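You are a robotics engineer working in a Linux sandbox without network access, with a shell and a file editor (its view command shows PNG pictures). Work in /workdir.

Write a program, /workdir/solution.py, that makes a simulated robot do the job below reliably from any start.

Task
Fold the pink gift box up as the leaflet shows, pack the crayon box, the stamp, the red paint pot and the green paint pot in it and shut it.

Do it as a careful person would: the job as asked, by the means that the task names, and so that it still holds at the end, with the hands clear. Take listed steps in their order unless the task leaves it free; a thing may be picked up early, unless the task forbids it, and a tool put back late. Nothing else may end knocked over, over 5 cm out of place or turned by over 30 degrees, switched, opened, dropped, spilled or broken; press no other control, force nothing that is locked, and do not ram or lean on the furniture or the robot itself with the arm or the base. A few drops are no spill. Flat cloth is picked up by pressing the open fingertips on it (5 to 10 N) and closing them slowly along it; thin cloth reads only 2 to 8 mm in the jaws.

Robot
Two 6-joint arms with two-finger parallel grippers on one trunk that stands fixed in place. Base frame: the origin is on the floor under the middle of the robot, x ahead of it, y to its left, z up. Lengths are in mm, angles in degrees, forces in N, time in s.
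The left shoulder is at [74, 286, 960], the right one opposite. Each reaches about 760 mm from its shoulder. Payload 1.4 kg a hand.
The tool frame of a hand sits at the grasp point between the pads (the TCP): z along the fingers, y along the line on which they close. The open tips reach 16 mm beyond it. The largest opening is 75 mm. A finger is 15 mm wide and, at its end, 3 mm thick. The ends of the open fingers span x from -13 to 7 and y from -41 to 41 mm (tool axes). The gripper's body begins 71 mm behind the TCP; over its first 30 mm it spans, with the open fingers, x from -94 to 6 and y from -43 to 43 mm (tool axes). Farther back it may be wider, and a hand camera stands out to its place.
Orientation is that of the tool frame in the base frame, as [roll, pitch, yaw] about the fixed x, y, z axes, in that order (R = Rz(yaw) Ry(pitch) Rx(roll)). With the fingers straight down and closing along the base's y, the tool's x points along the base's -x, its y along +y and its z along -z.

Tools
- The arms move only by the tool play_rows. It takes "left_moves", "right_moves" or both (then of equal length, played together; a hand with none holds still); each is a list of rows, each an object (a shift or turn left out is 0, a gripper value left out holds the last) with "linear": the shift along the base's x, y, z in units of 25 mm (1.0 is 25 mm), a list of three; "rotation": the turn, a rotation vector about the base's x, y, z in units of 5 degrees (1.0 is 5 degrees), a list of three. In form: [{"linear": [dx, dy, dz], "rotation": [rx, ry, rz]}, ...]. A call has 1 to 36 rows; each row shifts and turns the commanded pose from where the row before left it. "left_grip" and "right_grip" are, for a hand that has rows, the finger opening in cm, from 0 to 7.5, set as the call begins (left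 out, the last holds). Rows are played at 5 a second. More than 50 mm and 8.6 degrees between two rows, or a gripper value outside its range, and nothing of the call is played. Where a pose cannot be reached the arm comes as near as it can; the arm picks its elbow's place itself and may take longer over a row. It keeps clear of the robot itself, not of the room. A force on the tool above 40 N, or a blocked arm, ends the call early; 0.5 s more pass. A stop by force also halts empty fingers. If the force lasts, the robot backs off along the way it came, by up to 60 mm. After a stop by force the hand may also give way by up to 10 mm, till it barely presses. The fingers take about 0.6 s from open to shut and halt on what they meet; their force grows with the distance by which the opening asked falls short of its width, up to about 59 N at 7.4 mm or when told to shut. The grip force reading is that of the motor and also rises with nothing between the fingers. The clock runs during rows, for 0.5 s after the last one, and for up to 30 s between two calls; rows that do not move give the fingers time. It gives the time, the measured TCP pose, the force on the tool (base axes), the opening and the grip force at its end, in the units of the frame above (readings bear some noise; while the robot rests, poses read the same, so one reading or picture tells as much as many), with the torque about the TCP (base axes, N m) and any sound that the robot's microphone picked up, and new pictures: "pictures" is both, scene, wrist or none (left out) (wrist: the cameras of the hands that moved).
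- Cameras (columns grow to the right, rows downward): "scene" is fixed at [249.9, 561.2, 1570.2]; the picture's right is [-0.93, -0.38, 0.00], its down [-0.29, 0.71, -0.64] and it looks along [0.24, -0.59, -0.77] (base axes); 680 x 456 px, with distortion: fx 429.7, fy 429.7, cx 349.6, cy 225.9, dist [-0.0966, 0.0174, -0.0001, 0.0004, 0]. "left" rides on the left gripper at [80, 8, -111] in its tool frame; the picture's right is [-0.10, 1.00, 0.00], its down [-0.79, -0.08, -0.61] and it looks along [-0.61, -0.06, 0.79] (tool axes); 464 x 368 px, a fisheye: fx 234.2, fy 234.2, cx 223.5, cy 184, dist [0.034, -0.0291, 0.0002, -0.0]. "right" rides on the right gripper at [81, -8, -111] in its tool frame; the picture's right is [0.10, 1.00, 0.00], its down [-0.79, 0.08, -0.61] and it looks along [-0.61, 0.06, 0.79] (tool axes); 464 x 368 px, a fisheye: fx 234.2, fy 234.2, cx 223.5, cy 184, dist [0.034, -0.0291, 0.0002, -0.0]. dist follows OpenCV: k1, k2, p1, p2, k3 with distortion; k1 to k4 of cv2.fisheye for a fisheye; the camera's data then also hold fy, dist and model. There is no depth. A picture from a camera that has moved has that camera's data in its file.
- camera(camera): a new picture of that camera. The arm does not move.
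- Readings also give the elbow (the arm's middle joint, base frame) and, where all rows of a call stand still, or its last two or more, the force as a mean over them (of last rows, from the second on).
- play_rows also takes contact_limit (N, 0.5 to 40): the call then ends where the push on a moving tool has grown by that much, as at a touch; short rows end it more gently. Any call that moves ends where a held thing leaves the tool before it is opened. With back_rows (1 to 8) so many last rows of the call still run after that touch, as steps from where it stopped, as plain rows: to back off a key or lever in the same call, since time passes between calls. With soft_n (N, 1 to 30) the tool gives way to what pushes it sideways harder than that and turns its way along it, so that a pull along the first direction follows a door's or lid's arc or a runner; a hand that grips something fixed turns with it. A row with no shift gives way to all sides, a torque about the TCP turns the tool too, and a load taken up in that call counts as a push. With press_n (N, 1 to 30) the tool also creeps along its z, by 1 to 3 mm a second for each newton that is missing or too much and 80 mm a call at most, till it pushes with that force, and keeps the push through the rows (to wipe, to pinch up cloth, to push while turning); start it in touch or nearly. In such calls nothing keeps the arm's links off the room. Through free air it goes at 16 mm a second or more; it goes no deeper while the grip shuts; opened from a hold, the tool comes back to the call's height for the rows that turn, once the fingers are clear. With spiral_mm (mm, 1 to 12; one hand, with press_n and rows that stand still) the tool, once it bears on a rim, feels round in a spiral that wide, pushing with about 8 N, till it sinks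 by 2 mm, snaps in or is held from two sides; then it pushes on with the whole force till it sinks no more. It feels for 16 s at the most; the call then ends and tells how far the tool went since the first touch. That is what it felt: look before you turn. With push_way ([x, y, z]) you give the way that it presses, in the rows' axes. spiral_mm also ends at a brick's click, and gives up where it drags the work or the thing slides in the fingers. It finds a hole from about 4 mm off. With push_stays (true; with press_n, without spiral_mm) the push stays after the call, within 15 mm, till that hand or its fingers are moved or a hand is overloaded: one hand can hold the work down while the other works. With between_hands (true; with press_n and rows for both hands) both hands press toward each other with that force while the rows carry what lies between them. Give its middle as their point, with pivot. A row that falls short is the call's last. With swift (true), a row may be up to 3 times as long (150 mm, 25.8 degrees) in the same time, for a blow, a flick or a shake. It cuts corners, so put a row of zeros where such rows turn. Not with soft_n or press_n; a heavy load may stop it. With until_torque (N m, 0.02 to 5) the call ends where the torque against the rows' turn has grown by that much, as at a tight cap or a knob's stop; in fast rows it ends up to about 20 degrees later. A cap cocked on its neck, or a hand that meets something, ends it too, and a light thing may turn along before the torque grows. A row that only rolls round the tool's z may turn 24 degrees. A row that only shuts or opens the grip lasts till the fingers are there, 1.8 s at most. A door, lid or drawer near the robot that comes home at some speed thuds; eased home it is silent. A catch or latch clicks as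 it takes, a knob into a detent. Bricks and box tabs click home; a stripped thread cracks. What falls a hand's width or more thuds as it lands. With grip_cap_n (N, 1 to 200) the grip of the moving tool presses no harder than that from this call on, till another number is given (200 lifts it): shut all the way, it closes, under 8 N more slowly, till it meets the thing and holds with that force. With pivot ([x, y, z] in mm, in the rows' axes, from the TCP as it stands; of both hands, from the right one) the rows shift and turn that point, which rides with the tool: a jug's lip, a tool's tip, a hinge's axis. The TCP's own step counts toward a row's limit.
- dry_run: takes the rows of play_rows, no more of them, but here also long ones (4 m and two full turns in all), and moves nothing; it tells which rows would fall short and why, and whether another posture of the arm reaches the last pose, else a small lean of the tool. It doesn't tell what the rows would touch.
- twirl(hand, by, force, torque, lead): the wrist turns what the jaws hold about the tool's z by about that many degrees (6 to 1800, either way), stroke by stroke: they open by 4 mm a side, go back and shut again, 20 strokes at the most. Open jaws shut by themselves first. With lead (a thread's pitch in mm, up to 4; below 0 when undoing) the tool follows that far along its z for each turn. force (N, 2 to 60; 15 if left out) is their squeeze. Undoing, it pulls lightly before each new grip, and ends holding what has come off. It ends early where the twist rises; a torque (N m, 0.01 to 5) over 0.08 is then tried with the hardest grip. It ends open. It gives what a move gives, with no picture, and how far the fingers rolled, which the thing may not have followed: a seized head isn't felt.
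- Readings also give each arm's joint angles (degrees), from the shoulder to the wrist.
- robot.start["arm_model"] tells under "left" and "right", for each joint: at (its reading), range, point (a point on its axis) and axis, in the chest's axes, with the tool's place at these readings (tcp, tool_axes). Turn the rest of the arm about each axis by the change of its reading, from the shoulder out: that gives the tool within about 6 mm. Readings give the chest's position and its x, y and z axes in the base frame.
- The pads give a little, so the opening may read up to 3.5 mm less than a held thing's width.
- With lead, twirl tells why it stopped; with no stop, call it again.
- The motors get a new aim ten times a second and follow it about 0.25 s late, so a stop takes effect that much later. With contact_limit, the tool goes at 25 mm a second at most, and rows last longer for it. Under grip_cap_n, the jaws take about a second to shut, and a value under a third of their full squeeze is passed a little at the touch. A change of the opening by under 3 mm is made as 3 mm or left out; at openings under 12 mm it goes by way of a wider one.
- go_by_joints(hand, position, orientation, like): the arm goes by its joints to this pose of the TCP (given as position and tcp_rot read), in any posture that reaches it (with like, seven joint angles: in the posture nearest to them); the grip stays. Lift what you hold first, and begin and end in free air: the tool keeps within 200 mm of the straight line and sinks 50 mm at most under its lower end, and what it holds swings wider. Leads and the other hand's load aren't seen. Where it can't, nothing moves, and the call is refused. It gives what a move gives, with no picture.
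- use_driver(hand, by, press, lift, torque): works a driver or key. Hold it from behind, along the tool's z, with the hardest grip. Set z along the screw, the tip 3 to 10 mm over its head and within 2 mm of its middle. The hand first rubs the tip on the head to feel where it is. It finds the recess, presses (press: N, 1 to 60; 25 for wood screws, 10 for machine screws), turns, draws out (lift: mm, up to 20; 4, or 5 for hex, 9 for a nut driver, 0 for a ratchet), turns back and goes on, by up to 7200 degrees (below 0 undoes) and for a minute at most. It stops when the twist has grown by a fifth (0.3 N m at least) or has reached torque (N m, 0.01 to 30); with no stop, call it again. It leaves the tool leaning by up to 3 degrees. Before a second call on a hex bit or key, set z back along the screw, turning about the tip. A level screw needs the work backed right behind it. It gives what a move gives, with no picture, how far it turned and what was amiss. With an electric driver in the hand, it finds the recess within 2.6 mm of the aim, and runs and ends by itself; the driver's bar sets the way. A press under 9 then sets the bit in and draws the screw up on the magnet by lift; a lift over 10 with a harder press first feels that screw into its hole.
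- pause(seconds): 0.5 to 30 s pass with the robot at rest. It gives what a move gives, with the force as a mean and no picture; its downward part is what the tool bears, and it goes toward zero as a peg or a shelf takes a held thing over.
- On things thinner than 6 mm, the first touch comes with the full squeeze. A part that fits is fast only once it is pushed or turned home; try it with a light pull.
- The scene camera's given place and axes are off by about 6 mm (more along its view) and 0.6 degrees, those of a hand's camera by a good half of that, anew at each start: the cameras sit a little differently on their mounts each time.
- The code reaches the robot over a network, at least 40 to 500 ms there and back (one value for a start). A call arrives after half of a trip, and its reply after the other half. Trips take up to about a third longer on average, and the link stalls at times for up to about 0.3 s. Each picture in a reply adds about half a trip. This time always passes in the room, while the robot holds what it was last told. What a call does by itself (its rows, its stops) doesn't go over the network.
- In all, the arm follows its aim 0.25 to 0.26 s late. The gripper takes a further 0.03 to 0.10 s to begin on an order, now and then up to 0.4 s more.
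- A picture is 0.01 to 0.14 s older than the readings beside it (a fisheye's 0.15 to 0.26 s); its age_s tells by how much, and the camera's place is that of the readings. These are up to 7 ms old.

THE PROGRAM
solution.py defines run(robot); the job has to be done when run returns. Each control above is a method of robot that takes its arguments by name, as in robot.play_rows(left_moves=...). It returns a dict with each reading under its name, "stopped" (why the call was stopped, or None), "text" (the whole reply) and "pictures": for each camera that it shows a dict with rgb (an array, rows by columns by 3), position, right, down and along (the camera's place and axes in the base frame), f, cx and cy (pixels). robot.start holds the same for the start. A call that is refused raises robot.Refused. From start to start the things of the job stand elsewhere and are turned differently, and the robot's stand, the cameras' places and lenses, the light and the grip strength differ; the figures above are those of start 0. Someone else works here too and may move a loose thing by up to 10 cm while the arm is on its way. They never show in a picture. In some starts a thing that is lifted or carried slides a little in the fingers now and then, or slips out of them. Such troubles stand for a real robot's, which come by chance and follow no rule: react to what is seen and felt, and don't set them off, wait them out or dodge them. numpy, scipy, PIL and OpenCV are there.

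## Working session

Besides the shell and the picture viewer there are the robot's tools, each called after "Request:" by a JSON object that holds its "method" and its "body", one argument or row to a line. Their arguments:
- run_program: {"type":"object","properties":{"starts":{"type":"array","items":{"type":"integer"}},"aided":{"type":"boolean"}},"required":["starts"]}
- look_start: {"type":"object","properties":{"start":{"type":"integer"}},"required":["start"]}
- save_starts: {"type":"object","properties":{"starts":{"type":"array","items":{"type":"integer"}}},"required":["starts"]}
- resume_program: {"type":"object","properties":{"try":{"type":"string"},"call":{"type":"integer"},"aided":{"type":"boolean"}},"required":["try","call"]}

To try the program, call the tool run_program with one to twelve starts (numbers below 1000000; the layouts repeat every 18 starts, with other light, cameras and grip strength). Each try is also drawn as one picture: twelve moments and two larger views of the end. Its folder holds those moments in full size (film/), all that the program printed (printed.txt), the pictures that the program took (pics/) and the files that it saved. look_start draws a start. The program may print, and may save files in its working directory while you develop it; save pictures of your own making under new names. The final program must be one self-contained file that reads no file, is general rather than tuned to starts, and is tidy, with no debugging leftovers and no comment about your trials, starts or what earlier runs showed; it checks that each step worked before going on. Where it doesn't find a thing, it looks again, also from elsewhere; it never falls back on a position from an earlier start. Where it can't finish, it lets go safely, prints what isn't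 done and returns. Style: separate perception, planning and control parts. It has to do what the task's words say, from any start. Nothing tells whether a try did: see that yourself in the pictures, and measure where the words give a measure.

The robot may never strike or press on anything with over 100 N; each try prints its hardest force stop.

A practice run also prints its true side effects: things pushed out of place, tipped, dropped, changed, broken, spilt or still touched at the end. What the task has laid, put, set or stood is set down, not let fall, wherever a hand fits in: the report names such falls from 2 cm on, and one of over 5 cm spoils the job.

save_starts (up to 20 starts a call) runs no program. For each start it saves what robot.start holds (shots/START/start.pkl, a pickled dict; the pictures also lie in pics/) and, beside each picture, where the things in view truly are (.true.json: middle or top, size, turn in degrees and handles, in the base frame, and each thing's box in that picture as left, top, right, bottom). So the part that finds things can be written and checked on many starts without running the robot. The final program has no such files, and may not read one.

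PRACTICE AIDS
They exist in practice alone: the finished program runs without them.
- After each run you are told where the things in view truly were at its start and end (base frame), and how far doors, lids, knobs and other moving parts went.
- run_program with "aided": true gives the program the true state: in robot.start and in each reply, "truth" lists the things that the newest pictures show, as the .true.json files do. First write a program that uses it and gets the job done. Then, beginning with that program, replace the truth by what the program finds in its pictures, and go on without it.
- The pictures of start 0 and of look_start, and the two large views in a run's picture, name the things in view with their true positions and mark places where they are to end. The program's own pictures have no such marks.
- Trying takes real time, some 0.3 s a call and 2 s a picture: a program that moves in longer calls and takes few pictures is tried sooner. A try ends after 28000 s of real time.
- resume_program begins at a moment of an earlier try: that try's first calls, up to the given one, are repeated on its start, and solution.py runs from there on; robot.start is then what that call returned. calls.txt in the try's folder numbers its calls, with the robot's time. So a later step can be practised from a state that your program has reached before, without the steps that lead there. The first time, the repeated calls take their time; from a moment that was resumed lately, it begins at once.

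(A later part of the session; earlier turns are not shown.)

```bash
cd /workdir && cat src/2_plan.py
```

```text
# ======================================================================================
# Planning: the hands' paths, in the box frame
# ======================================================================================

TIP = vec(0, 0, 16)
BASE_FRAME = np.zeros(3)
SQUEEZE = 12

# A spot of the tool is at a point, with the tool in an attitude, and the tool exerts a force through a bearing spot.
Station = namedtuple('Station', 'point attitude spot force bearing', defaults=(TIP, None, None))
# One move through stations, with the jaws' opening, the longest step, the grip's cap and rows of rest at its end.
Stroke = namedtuple('Stroke', 'stations gap pace cap rest', defaults=(None, 45, 200, 0))

FLAP_DEPTHS = {'side': 45.3, 'wing': 36.8, 'flap': 35.8, 'top': 48.9}


def attitude(camera, toward=(0, 1), lean=0):
    """Fingers down, with the camera on one side of them and the hand leaning toward a side."""
    x = vec(camera[0], camera[1], 0)
    return turn(lean * np.cross(UP, vec(toward[0], toward[1], 0))) @ np.column_stack([x, np.cross(-UP, x), -UP])


def pad(tool, side, gap):
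    """The tip of the pad of the finger that is on this side."""
    return vec(0, np.sign(tool[:2, 1] @ side[:2]) * gap / 2, 16)


def placed(station, box):
    """The pose of the tool at a station, in the base frame."""
    rotation = rot_z(box[2]) @ station.attitude
    return vec(box[0], box[1], TABLE) + rot_z(box[2]) @ station.point - rotation @ station.spot, rotation


def least_margin(strokes, hand, box):
    return min(joint_margin(placed(station, box), hand) for stroke in strokes for station in stroke.stations)


def within_reach(station, hand, box):
    """The station, with the hand leaning toward its shoulder as far as it takes to get there."""
    toward = rot_z(-box[2]) @ unit((shoulder(hand) - placed(station, box)[0]) * [1, 1, 0])
    leaning = [station._replace(attitude=turn(lean * np.cross(UP, toward)) @ station.attitude)
               for lean in range(0, 25, 4)]
    return max(leaning, key=lambda choice: min(joint_margin(placed(choice, box), hand), 8))


def crease_of(name):
    """A point on the crease of a panel whose parent lies flat, the way out from it, and the panel's depth."""
    _, point, out = HINGES[name]
    return vec(*point, CARD / 2), vec(*out, 0), FLAP_DEPTHS[name.strip('-+')]


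PINCH_LEAN, PINCH_GRIP = 25, 18
PINCH_STALL = 138       # the fold beyond which closing jaws would drag the pinning finger along


def pinch_round(name, angle, end, side, force):
    """One finger pins the card while the other draws the panel's edge up and over by a lean of the hand.

    Once the panel stands high enough the jaws overfold it to end; an upright one is also pressed down by leaning
    back. Gives the strokes and whether they overfold it.
    """
    origin, out, depth = crease_of(name)
    back = min(50, 70 - depth * cos_sin(angle)[0])
    heel, press = origin - out * back + UP * CARD / 2, -UP * force

    def rise(lean):
        return np.degrees(np.arcsin(min(0.95, cos_sin(angle)[1] + back / depth * cos_sin(lean)[1])))

    def span(lean, above):
        return min(depth * cos_sin(above)[0] + back * cos_sin(lean)[0], 75)

    def pinned(lean, gap, force=None, share=0.0, shift=0):
        tool = attitude(side * np.cross(out, UP), -out, lean)
        spot = pad(tool, -out, gap)
        return Station(heel + shift, tool, spot, force, spot * [1, 1 - 2 * share, 1])

    last, upright = rise(PINCH_LEAN) > 56, angle >= 60
    gap = span(PINCH_LEAN, rise(PINCH_LEAN)) - (2 if last else 7)
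    if upright:
        gap = span(PINCH_LEAN, angle - PINCH_LEAN)
    elif last:
        gap = max(gap, span(PINCH_LEAN, 56) - 2)

    def held(lean):
        return gap if upright else max(gap, span(lean, rise(lean)))

    strokes = [Stroke([pinned(-2.5, 75, shift=UP * z) for z in (22 + depth * cos_sin(angle)[1], 8)], 75),
               Stroke([pinned(-2.5, 75, press * k, 0.4) for k in (0, 0.05, 0.2, 0.5, 1)], pace=20),
               Stroke([pinned(-2.5, held(0), press, 0.2)], gap, 30, PINCH_GRIP),
               Stroke([pinned(lean, held(lean), press) for lean in np.linspace(0, PINCH_LEAN, 10)[1:]],
                      None, 49, PINCH_GRIP)]
    if last:
        fold = PINCH_STALL if upright else end
        shut = (CARD / 2 * (1 + cos_sin(fold)[0]) + back * cos_sin(fold)[1]) / cos_sin(fold - PINCH_LEAN)[1]
        strokes += [Stroke([pinned(PINCH_LEAN, g, press - 2 * out)], g, 8, PINCH_GRIP)
                    for g in np.linspace(gap, shut, int(np.ceil((gap - shut) / 13)) + 1)[1:]]
    if upright:
        radius = np.linalg.norm([back, CARD / 2] - shut * cos_sin(PINCH_LEAN) * [1, -1])
        for fold in np.linspace(PINCH_STALL, end, 3)[1:]:
            run, height = radius * cos_sin(fold - 3) + [back, -CARD / 2]
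            g, lean = np.hypot(run, height), np.degrees(np.arctan2(height, run))
            strokes.append(Stroke([pinned(lean, g, press, 0.35)], g, 15, PINCH_GRIP, 1))
        strokes += [Stroke([], cap=PINCH_GRIP, rest=30), Stroke([pinned(PINCH_LEAN, shut, press * 0.8, 0.1)], shut, 25)]
    elif last:
        strokes[-1] = strokes[-1]._replace(rest=8)
    wide = 68 if last else 75
    return strokes + [Stroke([pinned(20, wide, press * 0.6)], wide, 49),
                      Stroke([pinned(15, wide, -3 * UP), pinned(15, wide, shift=12 * UP),
                              pinned(0, wide, shift=75 * UP)], pace=40)], last


def drag(box, shift):
    """The open fingertips press on the flat blank and take it along by this shift. In the base frame."""
    start, tool = vec(*box[:2], CARD), attitude((0, 1))
    goal, press = start + shift, -12 * UP
    return [Stroke([Station(start + UP * z, tool) for z in (60, 8)], 60),
            Stroke([Station(start, tool, force=press * k) for k in (0, 0.3, 1)], pace=20),
            Stroke([Station(goal, tool, force=press + 4 * unit(shift))], pace=15, rest=1),
            Stroke([Station(goal, tool, force=press * 0.3)] + [Station(goal + UP * z, tool) for z in (10, 80)], 75, 30)]


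def wall_grip(name, angle, side, height):
    """The station at which the jaws are on the two faces of a raised side wall, this far from its crease."""
    origin, out, _ = crease_of(name)
    angle = np.clip(angle, 84, 96)
    return Station(origin + height * (cos_sin(angle) @ [out, UP]), attitude((0, side), out, 90 - angle))


def slide_path(grip, box, goals):
    """Stations in the base frame that take the gripped box through these places."""
    stations = []
    for goal in goals:
        for place in np.linspace(box, goal, int(abs((goal - box) / [40, 40, 8]).max()) + 2)[1:]:
            stations.append(Station(vec(*place[:2], 0) + rot_z(place[2]) @ grip.point, rot_z(place[2]) @ grip.attitude))
        box = goal
    return stations


def gripped_box(grip, station, near):
    """Where the box is if the hand has it in this grip at this station in the base frame."""
    yaw = near[2] + turn_of(rot_z(-near[2]) @ station.attitude @ grip.attitude.T)[2]
    return vec(*(station.point - rot_z(yaw) @ grip.point)[:2], yaw)


def hold_down(place, tool, force):
    """The shut jaws press on the box's floor: the strokes that begin the hold, and those that end it."""
    point = vec(*place, CARD)
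    above = [Station(point - tool[:, 2] * away, tool) for away in (100, 12)]
    pressing = [Station(point, tool, force=-UP * force * k) for k in (0, 0.1, 0.25, 0.5, 0.75, 1)]
    return [Stroke(above, 0), Stroke(pressing, pace=25)], [Stroke(pressing[::-2] + above[::-1], pace=35)]


def brace(force, shut=61):
    """One finger pins the floor and the other sets a side upright, as a stop for the front wall.

    Gives the strokes that begin the hold, and those that end it.
    """
    tool, heel = attitude((0, -1), (-0.17, -0.985), 25), vec(28, -45, CARD)

    def pinning(gap, z=0, share=None):
        return Station(heel + UP * z, tool, pad(tool, vec(-1, 0), gap) + [6, 0, 0],
                       None if share is None else -UP * force * share)

    above = [pinning(75, z) for z in (100, 12)]
    pressing = [pinning(75, 0, share) for share in (0, 0.1, 0.25, 0.5, 0.75, 1)]
    return ([Stroke(above, 75), Stroke(pressing, pace=25), Stroke([pinning(shut, 0, 1)], shut, 8, 14)],
            [Stroke(pressing[-1:], 75), Stroke(pressing[::-2] + above[::-1], pace=35)])


def ear_fold(name, side_angle, ear_angle):
    """One finger swings an ear in. Then the jaws pinch it toward its side wall.

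    A back ear is pinched tighter and longer: if it stands out over the back wall, that jams under it. In the end the
    camera swings out of the side wall's plane, in which an unfolded ear would not show.
    """
    across, along = (1 if name[-1] == '+' else -1), (1 if 'front' in name else -1)
    tool, wide = attitude((0, along), (0, along), 25), 52
    shut, rest = (14, 2) if 'front' in name else (10, 15)

    def behind(angle, clear, push, gap=wide):
        angles = {'side' + name[-1]: side_angle, name: angle}
        flat = vec(across * 116, along * np.interp(angle, [20, 90], [117 + 4 * along, 109 + 2 * along]), -clear)
        point = panel_point(name, flat, angles)
        inward = panel_point(name, flat + UP, angles) - point
        return Station(vec(*point[:2], 13), tool, pad(tool, vec(-across, 0), gap + 3) - [4, 0, 0],
                       push * inward * [1, 1, 0])

    def astride(gap, y):
        return Station(vec(across * (87 + 25 * cos_sin(side_angle)[0]), along * y, 13), tool,
                       pad(tool, vec(across, 0), gap), vec(0, -along, 0))

    def raised(station, z):
        return station._replace(point=station.point + UP * z)

    first, last, begun = behind(ear_angle, 26, 0, 0), behind(75, 16, 0, 40), min(ear_angle + 15, 60)
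    looking = raised(last, 85)._replace(attitude=rot_z(24 * across * along) @ tool)
    return [Stroke([raised(first, 70), raised(first, 30), first], 0), Stroke([behind(begun, 8, 1)], wide, 12),
            Stroke([behind(angle, 8, 2) for angle in np.linspace(begun, 90, 5)[1:]], pace=15),
            Stroke([astride(34, 66)], 34, 12, 20), Stroke([astride(24, 60)], 24, 8, 20),
            Stroke([astride(shut, 56)], shut, 8, 20, rest), Stroke([astride(30, 62)], 30),
            Stroke([astride(34, 84), last, raised(last, 50), looking], 40, 25)]


def strip_edge(angles):
    """Y and Z of the free edge of the strip that becomes the front wall."""
    return panel_point('inner', (0, 170.2, 0), angles)[1:]


def strip_lift(angles, force):
    """A pad pushes on the strip's edge and lifts it by friction, till it springs back no lower than a fingertip."""
    tool, edge = attitude((1, 0), (0, 1), 10), strip_edge(angles)
    spot = pad(tool, vec(0, 1), 44) - [3, 0, 0]
    bite = min(edge[1], 10)
    start = vec(0, edge[0] + 12, edge[1] - bite)
    ground = -UP * (3 if bite < 10 else 0)
    first, lifting = np.degrees(np.arctan2(edge[1], edge[0] - 76.5)), []
    for angle in np.linspace(first + 2, 72, 14):
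        out, up = np.interp(angle, [5, 30], [93, 89]) * cos_sin(angle)
        push = np.interp(angle, [15, 50], [force, 4.5])
        lifting.append(Station(vec(0, 76.5 + out, up - bite), tool, spot, vec(0, -push, 1)))
    clear = lifting[-1]._replace(force=None)
    return [Stroke([Station(start + UP * z, tool, spot) for z in (70, 15)], 44),
            Stroke([Station(start, tool, spot, ground)], pace=20, rest=1),
            Stroke([Station(start - [0, 12, 0], tool, spot, ground / 2 - [0, push, 0]) for push in (2, 5, force)],
                   pace=15, rest=1),
            Stroke(lifting, pace=15),
            Stroke([clear, clear._replace(point=vec(0, 135, 85)), clear._replace(point=vec(0, 170, 115))], 60, 25)]


def on_strip(point, lean, gap, force=None):
    """The tip of the finger nearer to the box's middle is at a point (Y, Z) and exerts a force (Y, Z)."""
    tool = attitude((1, 0), (0, 1), lean)
    return Station(vec(0, *point), tool, pad(tool, vec(0, -1), gap + 3) - [3, 0, 0],
                   None if force is None else vec(0, *force))


def wall_raise(angles):
    """One finger pushes the lifted strip up against its stop; the other trails outside."""
    start = np.maximum(strip_edge(angles) + [14, -20], 24)
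    first = np.degrees(np.arctan2(start[1], start[0] - 76.5))
    rising = [on_strip([76.5, CARD / 2] + np.interp(angle, [first, first + 25], [84, 63]) * cos_sin(angle), 26, 46,
                       3 * cos_sin(angle + 90) - [0, 1]) for angle in np.linspace(min(first + 5, 70), 80, 5)]
    return [Stroke([on_strip(start + [25, 50], 26, 46), on_strip(start, 26, 46)], 46, 40), Stroke(rising, pace=20)]


def bent_wall_raise(angles):
    """The same for a strip that is bent already. Gives the strokes and the bend that they leave it with."""
    def touch(front, push=None, clear=0):
        more = 0.4 * (front - angles['front'])
        posed = {'front': front, 'top': min(angles['top'] + more, 88), 'inner': angles['inner'] + more}
        return on_strip(panel_point('inner', (0, 152, -2.8 - clear), posed)[1:], 22, 46,
                        push and push * cos_sin(min(sum(posed.values()) + 65, 250)))

    first, last = angles['front'], 86
    rising = [touch(front, push) for front, push in np.linspace([first, 1], [last, 6], 6)]
    return ([Stroke([touch(first, clear=55), touch(first, clear=12)], 46, 35), Stroke(rising, pace=12)],
            min(angles['top'] + angles['inner'] + 0.8 * (last - first), 100))


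def wall_roll(first):
    """That finger lays the strip over the ears and swings it home, while the other comes to back the wall.

    It bears close to the wall's top at first, so that the outer crease is overfolded before the inner one gives.
    """
    def tip(bend, flat):
        posed = {'front': 90, 'top': min(0.88 * bend, 88), 'inner': bend - min(0.88 * bend, 88)}
        return panel_point('inner', (0, flat, -2.8), posed)[1:]

    strokes = []
    for bend in np.arange(164, first - 8, -8)[::-1]:
        lean = np.interp(bend, [80, 165], [24, 0])
        gap = 46 if bend < 75 else (76 - tip(max(bend - 12, 90), 157)[0]) / cos_sin(lean)[0]
        push = np.interp(bend, [12, 28, 90, 108], [4, 7, 10, 11]) * cos_sin(180 + bend)
        down = np.interp(bend, [110, 140], [0, 6])
        bearing = tip(bend, np.interp(bend, [0, 108, 150], [141, 146, 158]))
        strokes.append(Stroke([on_strip(bearing, lean, gap, np.minimum(push, [0, -down]) - [1, 0])], gap, 12, 50))
    return strokes


def backed_roll():
    """For a strip that is bent far: the outer finger raises the wall and backs it, the inner one folds it down.

    The jaws are nearly shut at first, so that the outer crease is overfolded before the inner one gives.
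    """
    def backing(y, z, lean, gap, inward=0, down=0):
        tool = attitude((1, 0), (0, 1), lean)
        return Station(vec(0, y, z), tool, pad(tool, vec(0, 1), gap) - [3, 0, 0], vec(0, -inward, -down))

    raising = ((100, 21, 2), (88, 25, 4), (78, 27, 5))
    return [Stroke([backing(135, 70, 44, 75), backing(122, 20, 44, 75)], 75, 35),
            Stroke([backing(y, z, 44, 75, push) for y, z, push in raising], pace=12),
            Stroke([backing(78, 27, 44, 30, 4)], 30, 10, 50),
            Stroke([backing(78, 27, 44, 22, 3, down) for down in (5, 10, 14)], 22, 12, 50, 2),
            Stroke([backing(78, 27, 20, 24, 3, 13), backing(78, 24, 0, 24, 2, 10)], 24, 10, 50),
            Stroke([backing(78, 16, 0, 24, 1, 6)], pace=10, cap=50)]


def astride_wall(z, gap):
    """The open jaws are about the doubled wall, the outer one backing it, with their tips at this height."""
    return on_strip((77 - gap, z), 0, gap, (0, -3))


def wall_squeeze(gap):
    """From this gap the jaws shut on the foot of the doubled wall, which brings its tabs over their slots."""
    if gap < 17:
        return [Stroke([], 0, cap=50, rest=4)]
    return [Stroke([on_strip((59, 10), 0, 17, (0, -2))], 17, 8, 50),
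            Stroke([on_strip((67, 10), 0, 9, (0, -1))], 0, 8, 50, 2)]


def wall_seat():
    """Pushing down while their grip eases, the jaws drag the tabs into the slots."""
    return ([Stroke([on_strip((67, 7), 0, 9, (0, -push)) for push in (8, 17, 25)], 0, 20, 50, 1)]
            + [Stroke([], 0, cap=cap, rest=3) for cap in (32, 22, 13)]
            + [Stroke([on_strip((67, 5), 0, 9, (0, -1))], 0, 25, 13)])


def wall_release():
    return [Stroke([], 30), Stroke([on_strip((56.5, z), 0, 30) for z in (12, 110)], pace=30)]


def wall_press(force):
    """Both fingertips press on the front wall's top, over the tabs."""
    tool, top, spot = attitude((0, 1)), vec(0, 72, 48), TIP + [2, 0, 0]
    above = [Station(top + UP * z, tool, spot) for z in (35, 8)]
    pressing = [Station(top, tool, spot, -UP * force * k) for k in (0.1, 0.3, 0.6, 1)]
    return [Stroke(above, 70), Stroke(pressing, pace=15, rest=2), Stroke(pressing[::-2] + above[::-1], pace=35)]


def lid_lift(angles):
    """The jaws take the flap by its faces and lift the lid, till it springs back no lower than a fingertip."""
    def gripping(back, reach=19, force=None):
        posed = {'back': back, 'lid': angles['lid'], 'flap': angles['flap']}
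        return Station(panel_point('flap', (0, -264.7 - reach, 0), posed),
                       attitude((1, 0), (0, 1), sum(posed.values()) - 90), force=force)

    first, eased = angles['back'], 17
    lifting = [gripping(back, force=1.5 * UP) for back in np.linspace(first, 44, 6)[1:]]
    return [Stroke([gripping(first, 78), gripping(first, 50)], 32), Stroke([gripping(first)], pace=12),
            Stroke([], 0, cap=20), Stroke(lifting, pace=35, cap=20, rest=1),
            Stroke([gripping(eased)], pace=35, cap=20), Stroke([], 60), Stroke([gripping(eased, 70)], pace=35)]


LID_TOOL = attitude((1, 0), (0, 1), -30)
LID_GAP = 70
TUCK_SLOPE = 159        # the lid's slope at which the flap's edge swings in just above the front wall


def on_lid(slope, gap, push=0.0, clear=0.0):
    """The leading finger bears on the lid, with back wall and lid bent by slope in all.

    Shut fingers stay near its edge. Open ones move toward its hinge, so that the other comes behind the back wall.
    """
    back, bearing = min(0.88 * slope, 89), max(slope, 72)
    edge = panel_point('lid', (0, -264.7, -CARD / 2), {'back': back, 'lid': slope - back})
    inset = np.interp(slope, [95, 125], [28, 89 if gap else 33]) * vec(0, *cos_sin(-bearing))
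    return Station(edge + inset - clear * vec(0, *cos_sin(90 - bearing)), LID_TOOL,
                   pad(LID_TOOL, vec(0, 1), gap + 5) + [2, 0, 0], push * vec(0, *cos_sin(90 - slope)))


def lid_approach(slope, gap):
    behind = on_lid(slope, gap, clear=24)
    return [Stroke([behind._replace(point=behind.point - 70 * LID_TOOL[:, 2]), behind], gap, 40)]


def lid_push(first, last, gap, push=2):
    slopes = np.linspace(first, last, int(abs(last - first) / 8) + 2)[1:]
    return [Stroke([on_lid(slope, gap, push) for slope in slopes], pace=25, rest=1)]


def astride_lid(y, slope, forward, down):
    """One fingertip, at this Y, holds the lid down to this slope, while the other one backs the box."""
    hinge = panel_point('lid', (0, -121.6, 0), {'back': 87})
    z = hinge[2] + CARD / 2 + 62 * np.tan(np.radians(180 - slope))
    return Station(vec(0, y, z), LID_TOOL, pad(LID_TOOL, vec(0, 1), LID_GAP) + [2, 0, 0], vec(0, forward, -down))


def lid_press(y):
    """That fingertip presses the lid home and keeps it there while the creases settle. Then the hand leaves."""
    clear = astride_lid(y - 3, 178, 0, 0)
    return [Stroke([astride_lid(y, 180, 1, down) for down in (7, 11)], pace=10, rest=35),
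            Stroke([astride_lid(y, 180, 0, 4), clear], pace=12),
            Stroke([clear._replace(point=clear.point - away * LID_TOOL[:, 2]) for away in (25, 110)], pace=25)]


def fence(y, z):
    """The shut fingers, leaning away from the box, have their tips here."""
    tool = attitude((1, 0), (0, 1), 45)
    return Station(vec(0, y, z), tool, pad(tool, vec(0, -1), 6) + [2, 0, 0])


def shoehorn(y, push=0.0):
    """The shut fingers stand upright just above the front wall, and their side bears on the flap's edge."""
    tool = attitude((1, 0), (0, 1), np.interp(y, [66, 84], [12, 0]))
    return Station(vec(0, y, 55), tool, TIP + [2, 0, 0], vec(0, -push, -0.2 * push))


def flap_tuck(depth):
    """The shoehorn's Y, the lid's slope and the flap's push: first the flap is bent in, then the lid is lowered."""
    bending = [(y, TUCK_SLOPE, np.interp(y, [66, 86], [3.5, 0])) for y in (92, 84, 77, 71, depth + 1, depth)]
    return bending + [(depth, slope, 3.5) for slope in range(TUCK_SLOPE + 3, 175, 3)]


def grasp(good, heading):
    camera = cos_sin(heading)
    return attitude(camera, camera, good.lean)


def holding(good, place, tool, force=None):
    """The jaws are about a thing whose foot is at this place."""
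    return Station(place + UP * good.grip, tool, TIP + [2, 0, 0], force)


def pick_up(good, place, tool):
    """The strokes that take a thing from above and lift it."""
    above, grip, lifted = (holding(good, place + UP * z, tool) for z in (50, 0, 62 - place[2]))
    return [Stroke([above], min(good.width + 24, 75), rest=1), Stroke([grip], pace=20, rest=1),
            Stroke([], 0, cap=SQUEEZE, rest=3), Stroke([lifted], pace=30, cap=SQUEEZE)]


def best_grasp(thing, headings, others, box, margin):
    """The heading and attitude in which the right hand takes a thing, clear of the others and of the box's walls.

    To reach a thing that lies far off, the hand leans toward its shoulder as little as leaves its joints a margin.
    """
    good, place, _ = thing
    pivot = np.cross(UP, unit((shoulder('right') - place) * [1, 1, 0]))

    def room(finger):
        to_wall = abs((abs(in_box(finger, box)) - [86, 74]).max())
        return min([22, to_wall] + [np.linalg.norm(finger - other.place[:2]) - 20 for other in others])

    def merit(heading, lean, tool):
        fingers = place[:2] + np.outer([-1, 1], cos_sin(heading + 90)) * (good.width / 2 + 14)
        reach = np.interp(margin(pick_up(good, place, tool)), [-10, 7, 18, 50], [-100, 7, 18, 22])
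        return min(map(room, fingers)) + reach - abs(wrap(heading - 180)) / 45 - 1.5 * lean

    choices = [(heading, lean, turn(lean * pivot) @ grasp(good, heading))
               for heading in headings for lean in range(0, 19, 3)]
    heading, _, tool = max(choices, key=lambda choice: merit(*choice))
    return heading, tool


def put_down(good, box, gap):
    """The strokes that set a thing, held with this gap, at its place in the box, and those that leave it there.

    It comes in straight over the front wall, so that it passes over nothing that is packed.
    """
    def over(z, force=None, y=good.place[1]):
        return holding(good, vec(good.place[0], y, CARD + z), grasp(good, 0), force)

    return ([Stroke([over(62, y=90), within_reach(over(62), 'right', box)], pace=35, cap=SQUEEZE),
             Stroke([over(12), over(0, -2.5 * UP)], pace=18, cap=SQUEEZE, rest=1)],
            [Stroke([over(0)], max(gap, good.width) + 9, rest=1),
             Stroke([over(35), within_reach(over(70), 'right', box)], pace=30, rest=1)])


def is_packed(thing, box):
    """Whether a thing lies in the box, clear of where the flap and wings go and of the other things' places."""
    good, turned = thing.good, thing.yaw - box[2] if thing.good.period else 0
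    centre = in_box(thing.place, box)
    half = (abs(cos_sin(turned)) * good.length + abs(cos_sin(turned + 90)) * good.width) / 2
    overlaps = [(half + vec(other.length, other.width) / 2 - abs(centre - other.place)).min()
                for other in GOODS.values() if other.place != good.place]
    return (abs(centre - [0, -5]) + half < [79, 63]).all() and max(overlaps) < 5


def viewpoints(target, hand, box, height=120):
    """Reachable stations from which the hand's camera sees a point, the best reachable first."""
    stations = [Station(vec(*(target - 45 * cos_sin(heading)), height), attitude(cos_sin(heading)))
                for heading in range(0, 360, 45)]
    margins = [joint_margin(placed(station, box), hand) for station in stations]
    return [stations[i] for i in np.argsort(margins)[::-1] if margins[i] > 9]


def box_places(edge):
    """The ways (x, y, yaw) that the box is slid, within the arms' reach and with its near panels on the table."""
    x, pivot, close = max(385, edge + 140), max(345, edge + 100), max(358, edge + 60)
    return {'wing': [vec(x, 380, 0)],
            'turn': [vec(x - 10, 380, -20), vec(pivot, 350, -55), vec(pivot, 300, -125), vec(x, 220, -170),
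                     vec(x, 200, -180)],
            'front': [vec(close, 135, -180)], 'pack': [vec(close, 55, -180)]}


def overhead(x, y, z, heading=180):
    return [Stroke([Station(vec(x, y, z), attitude(cos_sin(heading)))], 75, rest=1)]
```

```bash
cd /workdir && cat src/3_act.py
```

```text
# ======================================================================================
# Control: playing strokes on soft arms
# ======================================================================================

LONGEST_PULL = 0.085    # m by which a command may lie beyond the tool before the arm counts as blocked
FELL_SHORT = re.compile(r'out of reach.*?row (\d+)(?:.*?short by ([\d.]+) mm and ([\d.]+))?')
NEARLY_THERE = 'a little short of the pose'


class Halted(Trouble):
    """A move ended early."""


def short_of(goal, reached, distance, angle):
    """The pose that falls short of a goal by this much, on the side of the pose that was reached."""
    return (goal[0] + distance * unit(reached[0] - goal[0]),
            turn(angle * unit(turn_of(reached[1] @ goal[1].T))) @ goal[1])


class Arms:
    """Moves the hands to true poses, allowing for the arms' estimated errors and for their give."""

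    def __init__(self, robot, estimate):
        self.robot, self.estimate, self.readings = robot, estimate, robot.start
        self.command = {hand: self.read_pose(hand) for hand in HANDS}
        self.holds, self.adrift, self.clicks = {}, set(), 0

    def read_pose(self, hand):
        roll, pitch, yaw = self.readings[hand + '_tcp_rot']
        return vec(*self.readings[hand + '_position']), rot_z(yaw) @ rot_y(pitch) @ rot_x(roll)

    def joints(self, hand):
        return inverse(self.read_pose(hand), hand)

    def gap(self, hand):
        return self.readings[hand + '_finger_gap']

    def station(self, hand, box, spot=TIP):
        """Where the hand is, in the frame of this box."""
        position, rotation = self.estimate.tool_pose(self.joints(hand), hand)
        back = rot_z(-box[2])
        return Station(back @ (position + rotation @ spot - [box[0], box[1], TABLE]), back @ rotation, spot)

    def picture(self, camera):
        """A picture is older than the readings, so it is taken once the hands have come to rest."""
        for _ in range(4):
            before, self.readings = self.readings, self.robot.pause(seconds=0.5)
            if all(np.allclose(before[hand + '_position'], self.readings[hand + '_position'], 0, 2) for hand in HANDS):
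                break
        return View(self.robot.camera(camera=camera)['pictures'][camera])

    def settle(self, hand):
        """A stop leaves the commanded pose known only roughly. In free air a move by the joints makes it exact."""
        if hand in self.adrift:
            pose, now = self.read_pose(hand), self.readings
            with suppress(self.robot.Refused):
                self.readings = self.robot.go_by_joints(
                    hand=hand, position=list(now[hand + '_position']), orientation=list(now[hand + '_tcp_rot']),
                    like=list(now[hand + '_joint angles']))
                self.command[hand] = pose
                self.adrift.remove(hand)

    def aim(self, hand, station, box):
        """The pose to command so that the hand truly is at the station and exerts its force."""
        position, rotation = wanted = placed(station, box)
        for _ in range(3):
            reached = self.estimate.tool_pose(inverse((position, rotation), hand), hand)
            position, rotation = position + wanted[0] - reached[0], wanted[1] @ reached[1].T @ rotation
        q = inverse((position, rotation), hand)
        if station.force is not None:
            bearing = station.spot if station.bearing is None else station.bearing
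            give = lever_arms(q, hand, position + rotation @ bearing) @ rot_z(box[2]) @ station.force / JOINT_STIFFNESS
            pull = np.linalg.norm(give @ lever_arms(q, hand, position))
            q = q + np.degrees(give) * min(1, LONGEST_PULL / (pull + 1e-9))
        return forward(np.clip(q, JOINT_LOW, JOINT_HIGH), hand)

    def margin(self, hand, strokes, box):
        """The least margin that the joints are left with in the poses to command."""
        return min(joint_margin(self.aim(hand, station, box), hand)
                   for stroke in strokes for station in stroke.stations)

    def _rows(self, hand, poses, pace):
        """The pose after each row on the way through these poses. Wide turns follow the joints, without sinking."""
        rows, last = [], self.command[hand]
        for pose in poses:
            between = []
            if np.linalg.norm(turn_of(pose[1] @ last[1].T)) > 25:
                floor = [-np.inf, -np.inf, min(last[0][2], pose[0][2])]
                joints = np.linspace(inverse(last, hand), inverse(pose, hand), 5)[1:-1]
                between = [(np.maximum(p, floor), r) for p, r in (forward(q, hand) for q in joints)]
            for step in between + [pose]:
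                shift, rotation = step[0] - last[0], turn_of(step[1] @ last[1].T)
                count = int(max(np.linalg.norm(shift) / pace, np.linalg.norm(rotation) / 8.4)) + 1
                rows += [(last[0] + shift * k, turn(rotation * k) @ last[1]) for k in np.linspace(0, 1, count + 1)[1:]]
                last = step
        return rows

    def _call(self, hand, rows, stroke):
        """Plays up to 36 rows, keeps track of the commanded poses, and gives the reason for an early end, if any."""
        starts, other = [self.command[hand]] + rows, other_hand(hand)
        moves = [{'linear': ((b[0] - a[0]) / 25).tolist(), 'rotation': (turn_of(b[1] @ a[1].T) / 5).tolist()}
                 for a, b in zip(starts, rows)]
        grip = {} if stroke.gap is None else {hand + '_grip': float(np.clip(stroke.gap, 0, 75)) / 10}
        resting = self.read_pose(other)
        try:
            self.readings = self.robot.play_rows(**{hand + '_moves': moves}, **grip, grip_cap_n=stroke.cap)
        except self.robot.Refused as refusal:
            return str(refusal)
        self.clicks += self.readings['text'].count('click')
        if self.readings['stopped']:
            self.command, self.adrift = {hand: self.read_pose(hand), other: resting}, set(HANDS)
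            return self.readings['stopped']
        short = FELL_SHORT.search(self.readings['text'])
        if short:
            row, distance, angle = map(float, short.groups(default=5))
            self.command[hand] = short_of(starts[int(row)], self.read_pose(hand), distance, angle)
            self.adrift.add(hand)
            return NEARLY_THERE if distance < 2 and angle < 10 else 'out of reach'
        self.command[hand] = rows[-1]
        return None

    def _send(self, hand, poses, stroke):
        """Goes through commanded poses. A stop slackens the other hand too, so its hold is then taken up again."""
        other = other_hand(hand)
        held = self.command[other]
        rows = self._rows(hand, poses, stroke.pace) + [poses[-1]] * stroke.rest
        for first in range(0, len(rows), 36):
            stopped = self._call(hand, rows[first:first + 36], stroke)
            if stopped:
                if other in self.holds and self.command[other] is not held:
                    self._call(other, self._rows(other, [held], 20)[:36], Stroke([]))
                return stopped
        return None

    def play(self, hand, strokes, box=None, carrying=False):
        """Plays strokes that are given in the frame of the box as it is estimated, or of another one."""
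        box = self.estimate.box if box is None else box
        for stroke in strokes:
            poses = [self.aim(hand, station, box) for station in stroke.stations] or [self.command[hand]]
            for tries_left in range(4, -1, -1):
                stopped = self._send(hand, poses, stroke)
                if not stopped:
                    break
                harmless = stopped == NEARLY_THERE or 'left the tool' in stopped and not carrying
                if not (harmless and tries_left):
                    raise Halted(f'the {hand} hand was halted ({stopped})')
                poses = poses[np.argmin([np.linalg.norm(pose[0] - self.command[hand][0]) for pose in poses]):]

    def hold(self, hand, begin, end):
        """Begins a hold, which lasts till let_go plays the strokes that end it."""
        self.play(hand, begin)
        self.holds[hand] = end

    def let_go(self, hand):
        self.play(hand, self.holds.pop(hand, []))

    def _make_up(self, hand, goal, box, extra, most):
        """Where the hand has got to, and the extra force that makes up for most of its lag."""
        position, rotation = self.read_pose(hand)
        levers = lever_arms(self.joints(hand), hand, position + rotation @ goal.spot) @ rot_z(box[2])
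        here = self.station(hand, box, goal.spot).point
        extra = extra + 0.8e-3 * np.linalg.solve(levers.T @ (levers / JOINT_STIFFNESS[:, None]), goal.point - here)
        return here, extra * min(1, most / (np.linalg.norm(extra) + 1e-9))

    def steer(self, hand, stations, extra, most=6):
        """Goes to one station after another, making up for each lag at the next. Gives the extra force so learnt."""
        for goal in stations:
            self.play(hand, [Stroke([goal._replace(force=goal.force + extra)], pace=10, rest=1)])
            extra = self._make_up(hand, goal, self.estimate.box, extra, most)[1]
        return extra

    def follow(self, hand, strokes, most=11):
        """Pushes along strokes of one station each, against a load that is known only roughly.

        The aim stays two stations ahead of the hand. A hand that lags pushes harder, by up to most, then gives up.
        """
        box, extra, reached, stuck = self.estimate.box, np.zeros(3), 0, 0
        path = [stroke.stations[0] for stroke in strokes]
        while stuck < 7:
            ahead = min(reached + 2, len(path) - 1)
            goal = path[ahead]
            self.play(hand, [strokes[ahead]._replace(stations=[goal._replace(force=goal.force + extra)])])
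            if ahead == len(path) - 1:
                return
            here, extra = self._make_up(hand, goal, box, extra, most)
            gain = np.argmin([np.linalg.norm(station.point - here) for station in path[reached:ahead + 2]])
            reached, stuck = reached + gain, 0 if gain else stuck + 1

    def withdraw(self, hand, gap):
        """Opens the jaws and lifts the hand straight up from where it is."""
        here = self.station(hand, BASE_FRAME)
        above = within_reach(here._replace(point=vec(*here.point[:2], max(here.point[2] + 30, 90))), hand, BASE_FRAME)
        for stroke in Stroke([here._replace(point=here.point + 2 * UP)], gap), Stroke([above], pace=25):
            with suppress(Halted):
                self.play(hand, [stroke], BASE_FRAME)

    def attempt(self, hand, strokes, box=None, gap=None):
        """Plays the strokes and tells whether they ran through. If not, the hand is withdrawn with that gap."""
        try:
            self.play(hand, strokes, box)
        except Halted:
            self.withdraw(hand, gap)
            return False
        return True
```

```bash
cd /workdir && cat src/4_job.py
```

```text
# ======================================================================================
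# The job: each step is played, looked at and repeated where it fell short
# ======================================================================================

# The flat blank is sought all over the left hand's part of the table: middle, angles, reach and swing.
BLANK_SEARCH = vec(430, 210, 0), np.zeros(len(PANELS)), 200, 48


def tries_until(done, most, trouble):
    """Counts off the tries at something, till it is done."""
    for count in range(most):
        if done():
            return
        yield count
    if not done():
        raise Trouble(trouble)


class Job:
    def __init__(self, robot):
        self.estimate = Estimate()
        self.arms = Arms(robot, self.estimate)
        self.press = 27.5
        self.places = {}
        self.seen = {}

    # ---- Looking

    def angles(self):
        return {name: self.estimate.angle(name) for name in PANELS}

    def glance(self, hand):
        self.arms.settle(hand)
        return self.estimate.absorb(self.arms.picture(hand), hand, self.arms.joints(hand), self.arms.gap(hand))

    def view_from(self, hand, station):
        self.arms.attempt(hand, [Stroke([station], 75, rest=1)])
        return self.glance(hand)

    def look(self, hand, target=(0, 0), height=120):
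        """Updates the estimate from where the hand is and, as long as that does not show enough, from elsewhere."""
        shown = self.glance(hand)
        for station in viewpoints(vec(*target), hand, self.estimate.box, height)[:4]:
            if not shown or self.estimate.unsure:
                shown |= self.view_from(hand, station)
        self.estimate.unsure.clear()
        if not shown:
            raise Trouble('the box was not found')

    def approach(self, hand, plan):
        """Goes to where a plan begins, looks from there, and gives the plan as it then stands."""
        first = plan()[0]
        self.arms.play(hand, [first._replace(stations=first.stations[:1], rest=1)])
        self.estimate.box_moved(3)
        self.glance(hand)
        return plan()

    def learn_arm(self, hand, target):
        """Views of the box in several postures tell the arm's errors. Gives how many of them showed it."""
        box, shown = self.estimate.box, 0
        to_shoulder = rot_z(-box[2]) @ (shoulder(hand) - placed(Station(vec(*target, 0), np.eye(3)), box)[0])
        heading = np.degrees(np.arctan2(to_shoulder[1], to_shoulder[0]))
        for roll, lean, height in ((80, 0, 130), (0, -20, 100), (-80, 20, 90), (0, 0, 80)):
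            camera = cos_sin(heading + roll)
            station = Station(vec(*(target - 30 * camera), height), attitude(camera, cos_sin(heading + 90), lean))
            if joint_margin(placed(station, box), hand) > 9:
                shown += self.view_from(hand, station)
        return shown

    def find_box(self):
        self.arms.play('right', overhead(300, -330, 190), BASE_FRAME)
        for aside in (None, (300, 480, 200), (320, -20, 200)):
            if aside:
                self.arms.play('left', overhead(*aside), BASE_FRAME)
            scene = self.arms.picture('scene')
            self.places = box_places(table_edge(scene))
            _, rough = search_box(scene, *BLANK_SEARCH)
            self.estimate.box_moved(15 if aside else 0, rough)
            self.glance('left')
            if self.learn_arm('left', vec(-30, -40)) >= 2:
                return
        raise Trouble('the box was not found')

    # ---- Holding and sliding the box

    def park(self, hand):
        self.arms.play(hand, overhead(0, -170, 130, 0) if hand == 'left' else overhead(40, 330, 150, 0))

    def hold(self, hand, plan):
        self.arms.hold(hand, self.approach(hand, lambda: plan[0]), plan[1])

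    def clear_of_trunk(self):
        """Drags a blank that lies too near for the hand to get at its near side."""
        for _ in range(3):
            box = self.estimate.box
            if box[0] > 385:
                return
            shift = vec(410 - box[0], 0, 0)
            self.arms.attempt('left', drag(box, shift), BASE_FRAME, 75)
            self.estimate.box_moved(15, box + shift)
            self.look('left')

    def slide_box(self, hand, grips, goals):
        """Takes the box by a raised wall, with the handiest of these grips, and slides it through these places."""
        for _ in range(3):
            grip = max(grips, key=lambda grip: least_margin([Stroke(slide_path(grip, self.estimate.box, goals))],
                                                            hand, BASE_FRAME))

            def above():
                return within_reach(grip._replace(point=grip.point + 70 * UP), hand, self.estimate.box)

            self.arms.play(hand, self.approach(hand, lambda: [Stroke([above()], 36), Stroke([grip], pace=25),
                                                              Stroke([], 0, cap=22)]))
            with suppress(Halted):
                self.arms.play(hand, [Stroke(slide_path(grip, self.estimate.box, goals), pace=40, cap=22, rest=1)],
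                               BASE_FRAME)
            self.estimate.box_moved(8, gripped_box(grip, self.arms.station(hand, BASE_FRAME), goals[-1]))
            self.arms.play(hand, [Stroke([], 36), Stroke([above()], pace=40, rest=1)])
            self.look(hand)
            if (abs(self.estimate.box - goals[-1]) < [25, 25, 10]).all():
                return
            goals = [goal for goal in goals[:-1] if goal[2] < self.estimate.box[2]] + goals[-1:]
        raise Trouble('the box could not be slid')

    def slide_by_side(self, name, goals):
        self.slide_box('left', [wall_grip(name, self.estimate.angle(name), side, 17) for side in (-1, 1)], goals)

    # ---- Folding

    def pinch(self, name, end):
        """One round of pinching a panel up. Tells whether it was overfolded, and None if the hand was halted."""
        def plan():
            return max((pinch_round(name, self.estimate.angle(name), end, side, self.press) for side in (-1, 1)),
                       key=lambda choice: least_margin(choice[0][:1], 'left', self.estimate.box))

        if self.estimate.angle(name) < 6:
            self.approach('left', lambda: plan()[0])
        angle, (strokes, overfolds) = self.estimate.angle(name), plan()
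        if not self.arms.attempt('left', strokes, gap=75):
            self.press, overfolds = max(self.press - 1.5, 23), False
        self.estimate.box_moved(3)
        self.estimate.panel_moved(name, 0.69 * end - 30 if overfolds else angle + 14, angle - 8, 105)
        for ear in (other for other in PANELS if HINGES[other][0] == name and 'ear' in other and overfolds):
            self.estimate.panel_moved(ear, self.estimate.angle(ear), spread=3)
        self.look('left', HINGES[name][1])
        return overfolds

    def crease(self, name, wanted, end, ease=4):
        """Folds a panel over, in rounds, till it springs back to no less than the wanted angle."""
        for _ in tries_until(lambda: self.estimate.angle(name) >= wanted, 14, f'the {name} does not stay up'):
            if self.pinch(name, end):
                wanted -= ease

    def fold_near_side(self):
        self.clear_of_trunk()
        self.crease('side-', 84, 163, 2)

    def fold_near_wing(self):
        clear = vec(self.places['wing'][0][0], min(self.estimate.box[1] + 60, 380), 0)
        self.slide_by_side('side-', [clear] + self.places['wing'])
        self.crease('wing-', 86, 171, 1.5)

    def turn_box(self):
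        self.slide_by_side('side-', self.places['turn'])

    def fold_other_side(self):
        self.crease('side+', 82, 163, 2)
        self.crease('wing+', 86, 171, 1.5)
        self.crease('flap', 50, 114)
        self.slide_by_side('side+', self.places['front'])

    def tuck_ear(self, hand, name, wanted):
        side = HINGES[name][0]
        for tries in range(4):
            if self.estimate.angle(name) > wanted - 3 * tries:
                return
            self.arms.attempt(hand, self.approach(
                hand, lambda: ear_fold(name, self.estimate.angle(side), self.estimate.angle(name))), gap=45)
            self.estimate.box_moved(3)
            self.estimate.panel_moved(side, self.estimate.angle(side), spread=2)
            self.estimate.panel_moved(name, min(wanted + 4, 90), -4, 104)
            self.look(hand, (0, np.sign(HINGES[name][1][1]) * 140))
        if self.estimate.angle(name) < 69:
            raise Trouble(f'the {name} does not stay in')

    def lift_strip(self):
        for tries in tries_until(lambda: strip_edge(self.angles())[1] > 36, 7, 'the front strip could not be lifted'):
            force = min(8 + 2.5 * tries, 14)
            self.arms.attempt('right', self.approach('right', lambda: strip_lift(self.angles(), force)), gap=60)
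            self.estimate.panel_moved('top', self.estimate.angle('top') + 3)
            self.estimate.panel_moved('front', 30, -2, 60)
            self.look('right', (0, 150))

    def fold_front_ears(self):
        self.park('left')
        self.learn_arm('right', vec(10, 150))
        self.park('right')
        self.pinch('top', 0)
        self.hold('left', hold_down((0, -30), attitude((1, 0), (0, -1), 25), 30))
        for mark in '-+':
            self.tuck_ear('right', 'front ear' + mark, 78)
        self.lift_strip()

    def roll_strip(self):
        """Raises the strip against a braced side wall and rolls it over the ears."""
        self.arms.let_go('left')
        self.hold('left', brace(30))
        self.estimate.panel_moved('side+', 89)
        angles = self.angles()
        bend = angles['top'] + angles['inner']
        if bend > 75:
            self.arms.play('right', backed_roll())
        else:
            strokes, bend = (wall_raise(angles), 4) if bend < 30 else bent_wall_raise(angles)
            self.arms.play('right', strokes)
            self.arms.follow('right', wall_roll(bend))

    def squeeze_wall(self):
        """Grips the wall and drags its tabs down, anew till one clicks. Tells whether the wall got doubled."""
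        doubled = False
        for _ in range(4):
            gap = 14 if doubled else 25
            self.arms.play('right', [Stroke([], gap)])
            self.arms.steer('right', [astride_wall(z, gap) for z in (14, 11, 11, 11)], np.zeros(3), 14)
            self.arms.play('right', wall_squeeze(gap))
            tips = self.arms.station('right', self.estimate.box).point
            doubled = bool(self.arms.gap('right') < 12 and tips[2] < 30)
            if doubled:
                with suppress(Halted):
                    self.arms.play('right', wall_seat())
                if self.arms.clicks:
                    break
        self.arms.attempt('right', wall_release(), gap=30)
        return doubled

    def wall_stands(self, doubled):
        """Looks at the front wall, which has sprung back or, if it has been doubled, may stand."""
        self.arms.let_go('left')
        self.park('left')
        inners = (62, 56, 66) if doubled else (40, 48, 56, 63, 32, 23, 14, 3)
        sprung = [(front, top, inner) for front in range(52, 32, -4) for top in (57, 50, 43, 36, 26, 8)
                  for inner in inners]
        self.estimate.panels_moved(('front', 'top', 'inner'), [(90, 76, 103), (89, 84, 95)] * doubled + sprung)
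        for name in ('side-', 'side+', 'front ear-', 'front ear+'):
            self.estimate.panel_moved(name, self.estimate.angle(name))
        self.estimate.box_moved(3)
        self.look('right', (0, 120))
        return self.estimate.angle('front') > 75

    def lock_wall(self):
        """Presses on the standing wall and tells whether both its tabs have clicked into the floor."""
        for force in (22, 29):
            self.arms.attempt('right', self.approach('right', lambda: wall_press(force)), gap=70)
            if self.arms.clicks >= 2:
                for name in ('front', 'top', 'inner', 'side-', 'side+', 'front ear-', 'front ear+'):
                    self.estimate.panel_moved(name, 89.5, spread=1)
                return True
        return False

    def fold_front_wall(self):
        standing = doubled = False
        for _ in range(5):
            try:
                if standing:
                    self.arms.play('right', [Stroke([on_strip((56.5, z), 0, 30) for z in (90, 55, 25)], 30, 25)])
                else:
                    self.roll_strip()
                doubled |= self.squeeze_wall()
            except Halted:
                self.arms.withdraw('right', 50)
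            standing = self.wall_stands(doubled)
            if standing:
                if self.lock_wall():
                    return
                standing = self.wall_stands(doubled)
            self.park('right')
        raise Trouble('the front wall does not lock')

    def lid_slope(self):
        return self.estimate.angle('back') + self.estimate.angle('lid')

    def lift_lid(self):
        """Lifts the lid off the table, so that a finger gets under it."""
        for _ in tries_until(lambda: self.lid_slope() > 8, 4, 'the lid could not be lifted'):
            self.arms.attempt('left', self.approach('left', lambda: lid_lift(self.angles())), gap=60)
            self.estimate.panel_moved('back', 11, -2, 40)
            self.look('left', (0, -200))

    def raise_back_wall(self):
        """Folds the back ears in and the back wall up. It springs halfway back, which leaves the box open to pack."""
        self.slide_box('right', [Station(vec(0, 73, 20), attitude((1, 0)))], self.places['pack'])
        for wanted in (85, 91, 94):
            self.hold('right', hold_down((0, 12), attitude((1, 0), (0, 1), 35), 22))
            for mark in '-+':
                self.tuck_ear('left', 'back ear' + mark, wanted)
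            self.lift_lid()
            slope = max(self.lid_slope() - 0.2 * self.estimate.angle('lid'), 15)
            self.arms.attempt('left', lid_approach(slope, 0) + lid_push(slope, 126, 0) + lid_push(126, 60, 0, 0)
                              + [Stroke([on_lid(60, 0, clear=50)])])
            self.arms.let_go('right')
            self.estimate.box_moved(3)
            raised = [(back, lid) for back in (50, 46, 54, 42, 58) for lid in range(13, 46, 6)]
            self.estimate.panels_moved(('back', 'lid'), raised + [(4, lid) for lid in range(4, 60, 3)])
            self.look('right', (0, 30))
            if self.estimate.angle('back') > 30:
                return
        raise Trouble('the back wall jams under its ears')

    # ---- Packing

    def spot(self, name, near, reach):
        """Notes all things that the right hand's camera shows. Gives this one, upright or toppled, or None."""
        self.arms.settle('right')
        view = self.estimate.locate(self.arms.picture('right'), 'right', self.arms.joints('right'))
        found = {other: find_good(view, good, vec(*near[:2], BOARD), 330) for other, good in GOODS.items()}
        found[name] = find_good(view, GOODS[name], near, reach) or found[name]
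        if not found[name] and name in TOPPLED:
            found[name] = find_good(view, TOPPLED[name], near, 330)
        for other, rough in found.items():
            if rough:
                level = CARD if (abs(in_box(rough.place, self.estimate.box)) < [86, 76]).all() else BOARD
                self.seen[other] = find_good(view, rough.good, vec(*rough.place[:2], level), 20) or rough
        return found[name] and self.seen[name]

    def search(self, name):
        """Finds a thing, from one place after another."""
        box = self.estimate.box
        lookouts = [(400, -220), (box[0] + 20, box[1] - 50), (480, -330), (300, -330), (470, -120), (380, -480)]
        for x, y in lookouts:
            self.arms.attempt('right', overhead(x, y, 130), BASE_FRAME)
            found = self.spot(name, vec(x, y, BOARD), 330)
            if found:
                return found
        raise Trouble(f'the {name} was not found')

    def choose_grasp(self, name, headings):
        others = [thing for other, thing in self.seen.items() if other != name]
        return best_grasp(self.seen[name], headings, others, self.estimate.box,
                          lambda strokes: self.arms.margin('right', strokes, BASE_FRAME))

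    def pack(self, name):
        """Goes over a thing, takes it if a look from there shows it as expected, and looks where it has got to.

        What has slipped is taken anew and set down, even if it has fallen into its place.
        """
        thing, slipped = self.seen.get(name) or self.search(name), False
        for _ in tries_until(lambda: is_packed(thing, self.estimate.box) and not slipped, 10,
                             f'the {name} could not be packed'):
            heading, tool = self.choose_grasp(name, thing.yaw + np.arange(0, 360, thing.good.period or 30))
            self.arms.attempt('right', pick_up(thing.good, thing.place, tool)[:1], BASE_FRAME)
            found = self.spot(name, thing.place, 40)
            turned = wrap(found.yaw - thing.yaw, thing.good.period) if found and thing.good.period else 0
            if found and np.linalg.norm(found.place - thing.place) < 25 and abs(turned) < 20:
                good, place, _ = found
                _, tool = self.choose_grasp(name, [heading + turned])
                slipped = not self.carry(good, pick_up(good, place - UP * 4 * slipped, tool))
                found = self.spot(name, place if slipped else vec(*on_table(good.place, self.estimate.box), CARD), 40)
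            thing = found or self.search(name)

    def carry(self, good, picking):
        """Takes a thing and sets it in the box. False if it was missed or lost on the way."""
        try:
            self.arms.play('right', picking[:3], BASE_FRAME)
            laying, leaving = put_down(good, self.estimate.box, min(self.arms.gap('right'), good.width + 10))
            for strokes, frame in ((picking[3:], BASE_FRAME), (laying[:1], None), (laying[1:], None)):
                if self.arms.gap('right') < good.width / 2:
                    raise Halted('nothing is held')
                self.arms.play('right', strokes, frame, carrying=True)
        except Halted:
            self.arms.withdraw('right', good.width + 16)
            return False
        self.arms.play('right', leaving)
        self.estimate.box_moved(4)
        self.look('right', (0, 30))
        return True

    def pack_goods(self):
        """Packs one thing after another, and again those that a last look does not show in the box."""
        def missing():
            return [name for name in GOODS
                    if name not in self.seen or not is_packed(self.seen[name], self.estimate.box)]

        for _ in tries_until(lambda: not missing(), 3, 'a thing does not stay in the box'):
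            for name in missing():
                self.pack(name)

    # ---- Shutting

    def lower_lid(self):
        """The left hand pushes the lid nearly shut while the right one keeps the box from sliding."""
        slope = min(self.lid_slope() - 8, 130)
        self.arms.play('right', [Stroke([fence(110, 130), fence(95, 40)], 0, 35), Stroke([fence(79, 38)], pace=15)])
        self.arms.play('left', lid_approach(slope, LID_GAP) + lid_push(slope, TUCK_SLOPE - 3, LID_GAP))
        self.arms.steer('left', [astride_lid(y, TUCK_SLOPE, push, 2.3) for y, push in ((-22, 1), (-16, 2), (-16, 2))],
                        np.zeros(3), 3)
        self.arms.play('right', [Stroke([fence(102, 42), shoehorn(104)], pace=20, rest=1)])
        self.estimate.box_moved(4)
        self.estimate.panel_moved('back', 87, spread=2)
        self.estimate.panel_moved('lid', TUCK_SLOPE - 87, 58, 94)
        self.glance('right')

    def tuck_flap(self, depth):
        """The right hand bends the flap in to this Y, and the left one, which backs the box, lowers the lid."""
        def left_y():
            return self.arms.station('left', self.estimate.box, astride_lid(0, 180, 0, 0).spot).point[1]

        y, left_extra, right_extra = left_y(), np.zeros(3), np.zeros(3)
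        for reach, slope, push in flap_tuck(depth):
            left_extra = self.arms.steer('left', [astride_lid(y, slope, 1 + 0.5 * push, 2.3 + 0.6 * push)], left_extra)
            right_extra = self.arms.steer('right', [shoehorn(reach + left_y() - y, push)], right_extra)
        self.arms.play('right', [Stroke([shoehorn(depth + 6), shoehorn(100)], pace=12)])
        self.arms.play('left', lid_press(y))

    def lid_is_shut(self):
        """Looks at the lid, which has sprung back, stands ajar or lies shut."""
        sprung = [(back, lid, 62) for back in (54, 48, 60) for lid in (55, 50, 60, 45, 40, 32, 24, 14)]
        hooked = [(85, lid, 62) for lid in range(50, 82, 4)] + [(86, lid, 86) for lid in range(80, 99, 3)]
        self.estimate.panels_moved(('back', 'lid', 'flap'), sprung + hooked)
        self.estimate.box_moved(8)
        self.look('right', (0, 120), 150)
        return self.lid_slope() > 175

    def shut_lid(self):
        """Only the flap's spring holds the lid, so the flap is bent no farther than it takes to get it in."""
        for depth in (65.5, 64, 62, 60):
            try:
                self.lower_lid()
                self.tuck_flap(depth)
            except Halted:
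                self.arms.withdraw('left', LID_GAP)
                self.arms.withdraw('right', 0)
            self.park('left')
            self.arms.play('right', [Stroke([Station(vec(0, 130, 150), attitude((1, 0), (0, 1), 10))], 75, rest=1)])
            if self.lid_is_shut():
                return
        raise Trouble('the lid does not stay shut')

    # ---- The whole

    def stand_clear(self):
        for hand in HANDS:
            with suppress(Halted):
                self.arms.let_go(hand)
            self.arms.withdraw(hand, 75)

    def carry_out(self, step):
        """Does a step. If a hand is halted on the way, both stand clear, the box is looked for and it starts anew."""
        for _ in range(2):
            with suppress(Halted):
                return step()
            self.stand_clear()
            self.estimate.box_moved(20)
            self.look('left')
        return step()

    def steps(self):
        return [('finding the box', self.find_box), ('the near side wall', self.fold_near_side),
                ('the near lid wing', self.fold_near_wing), ('turning the box', self.turn_box),
                ('the other side wall, lid wing and the flap', self.fold_other_side),
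                ('the front ears', self.fold_front_ears), ('the front wall', self.fold_front_wall),
                ('the back wall', self.raise_back_wall), ('packing', self.pack_goods),
                ('shutting the lid', self.shut_lid)]


def run(robot):
    job = Job(robot)
    steps = job.steps()
    try:
        while steps:
            job.carry_out(steps[0][1])
            del steps[0]
        print('The box is folded, packed and shut.')
    except Trouble as trouble:
        print(f'Stopped because {trouble}. Not done: {"; ".join(name for name, _ in steps)}.')
    job.stand_clear()
```

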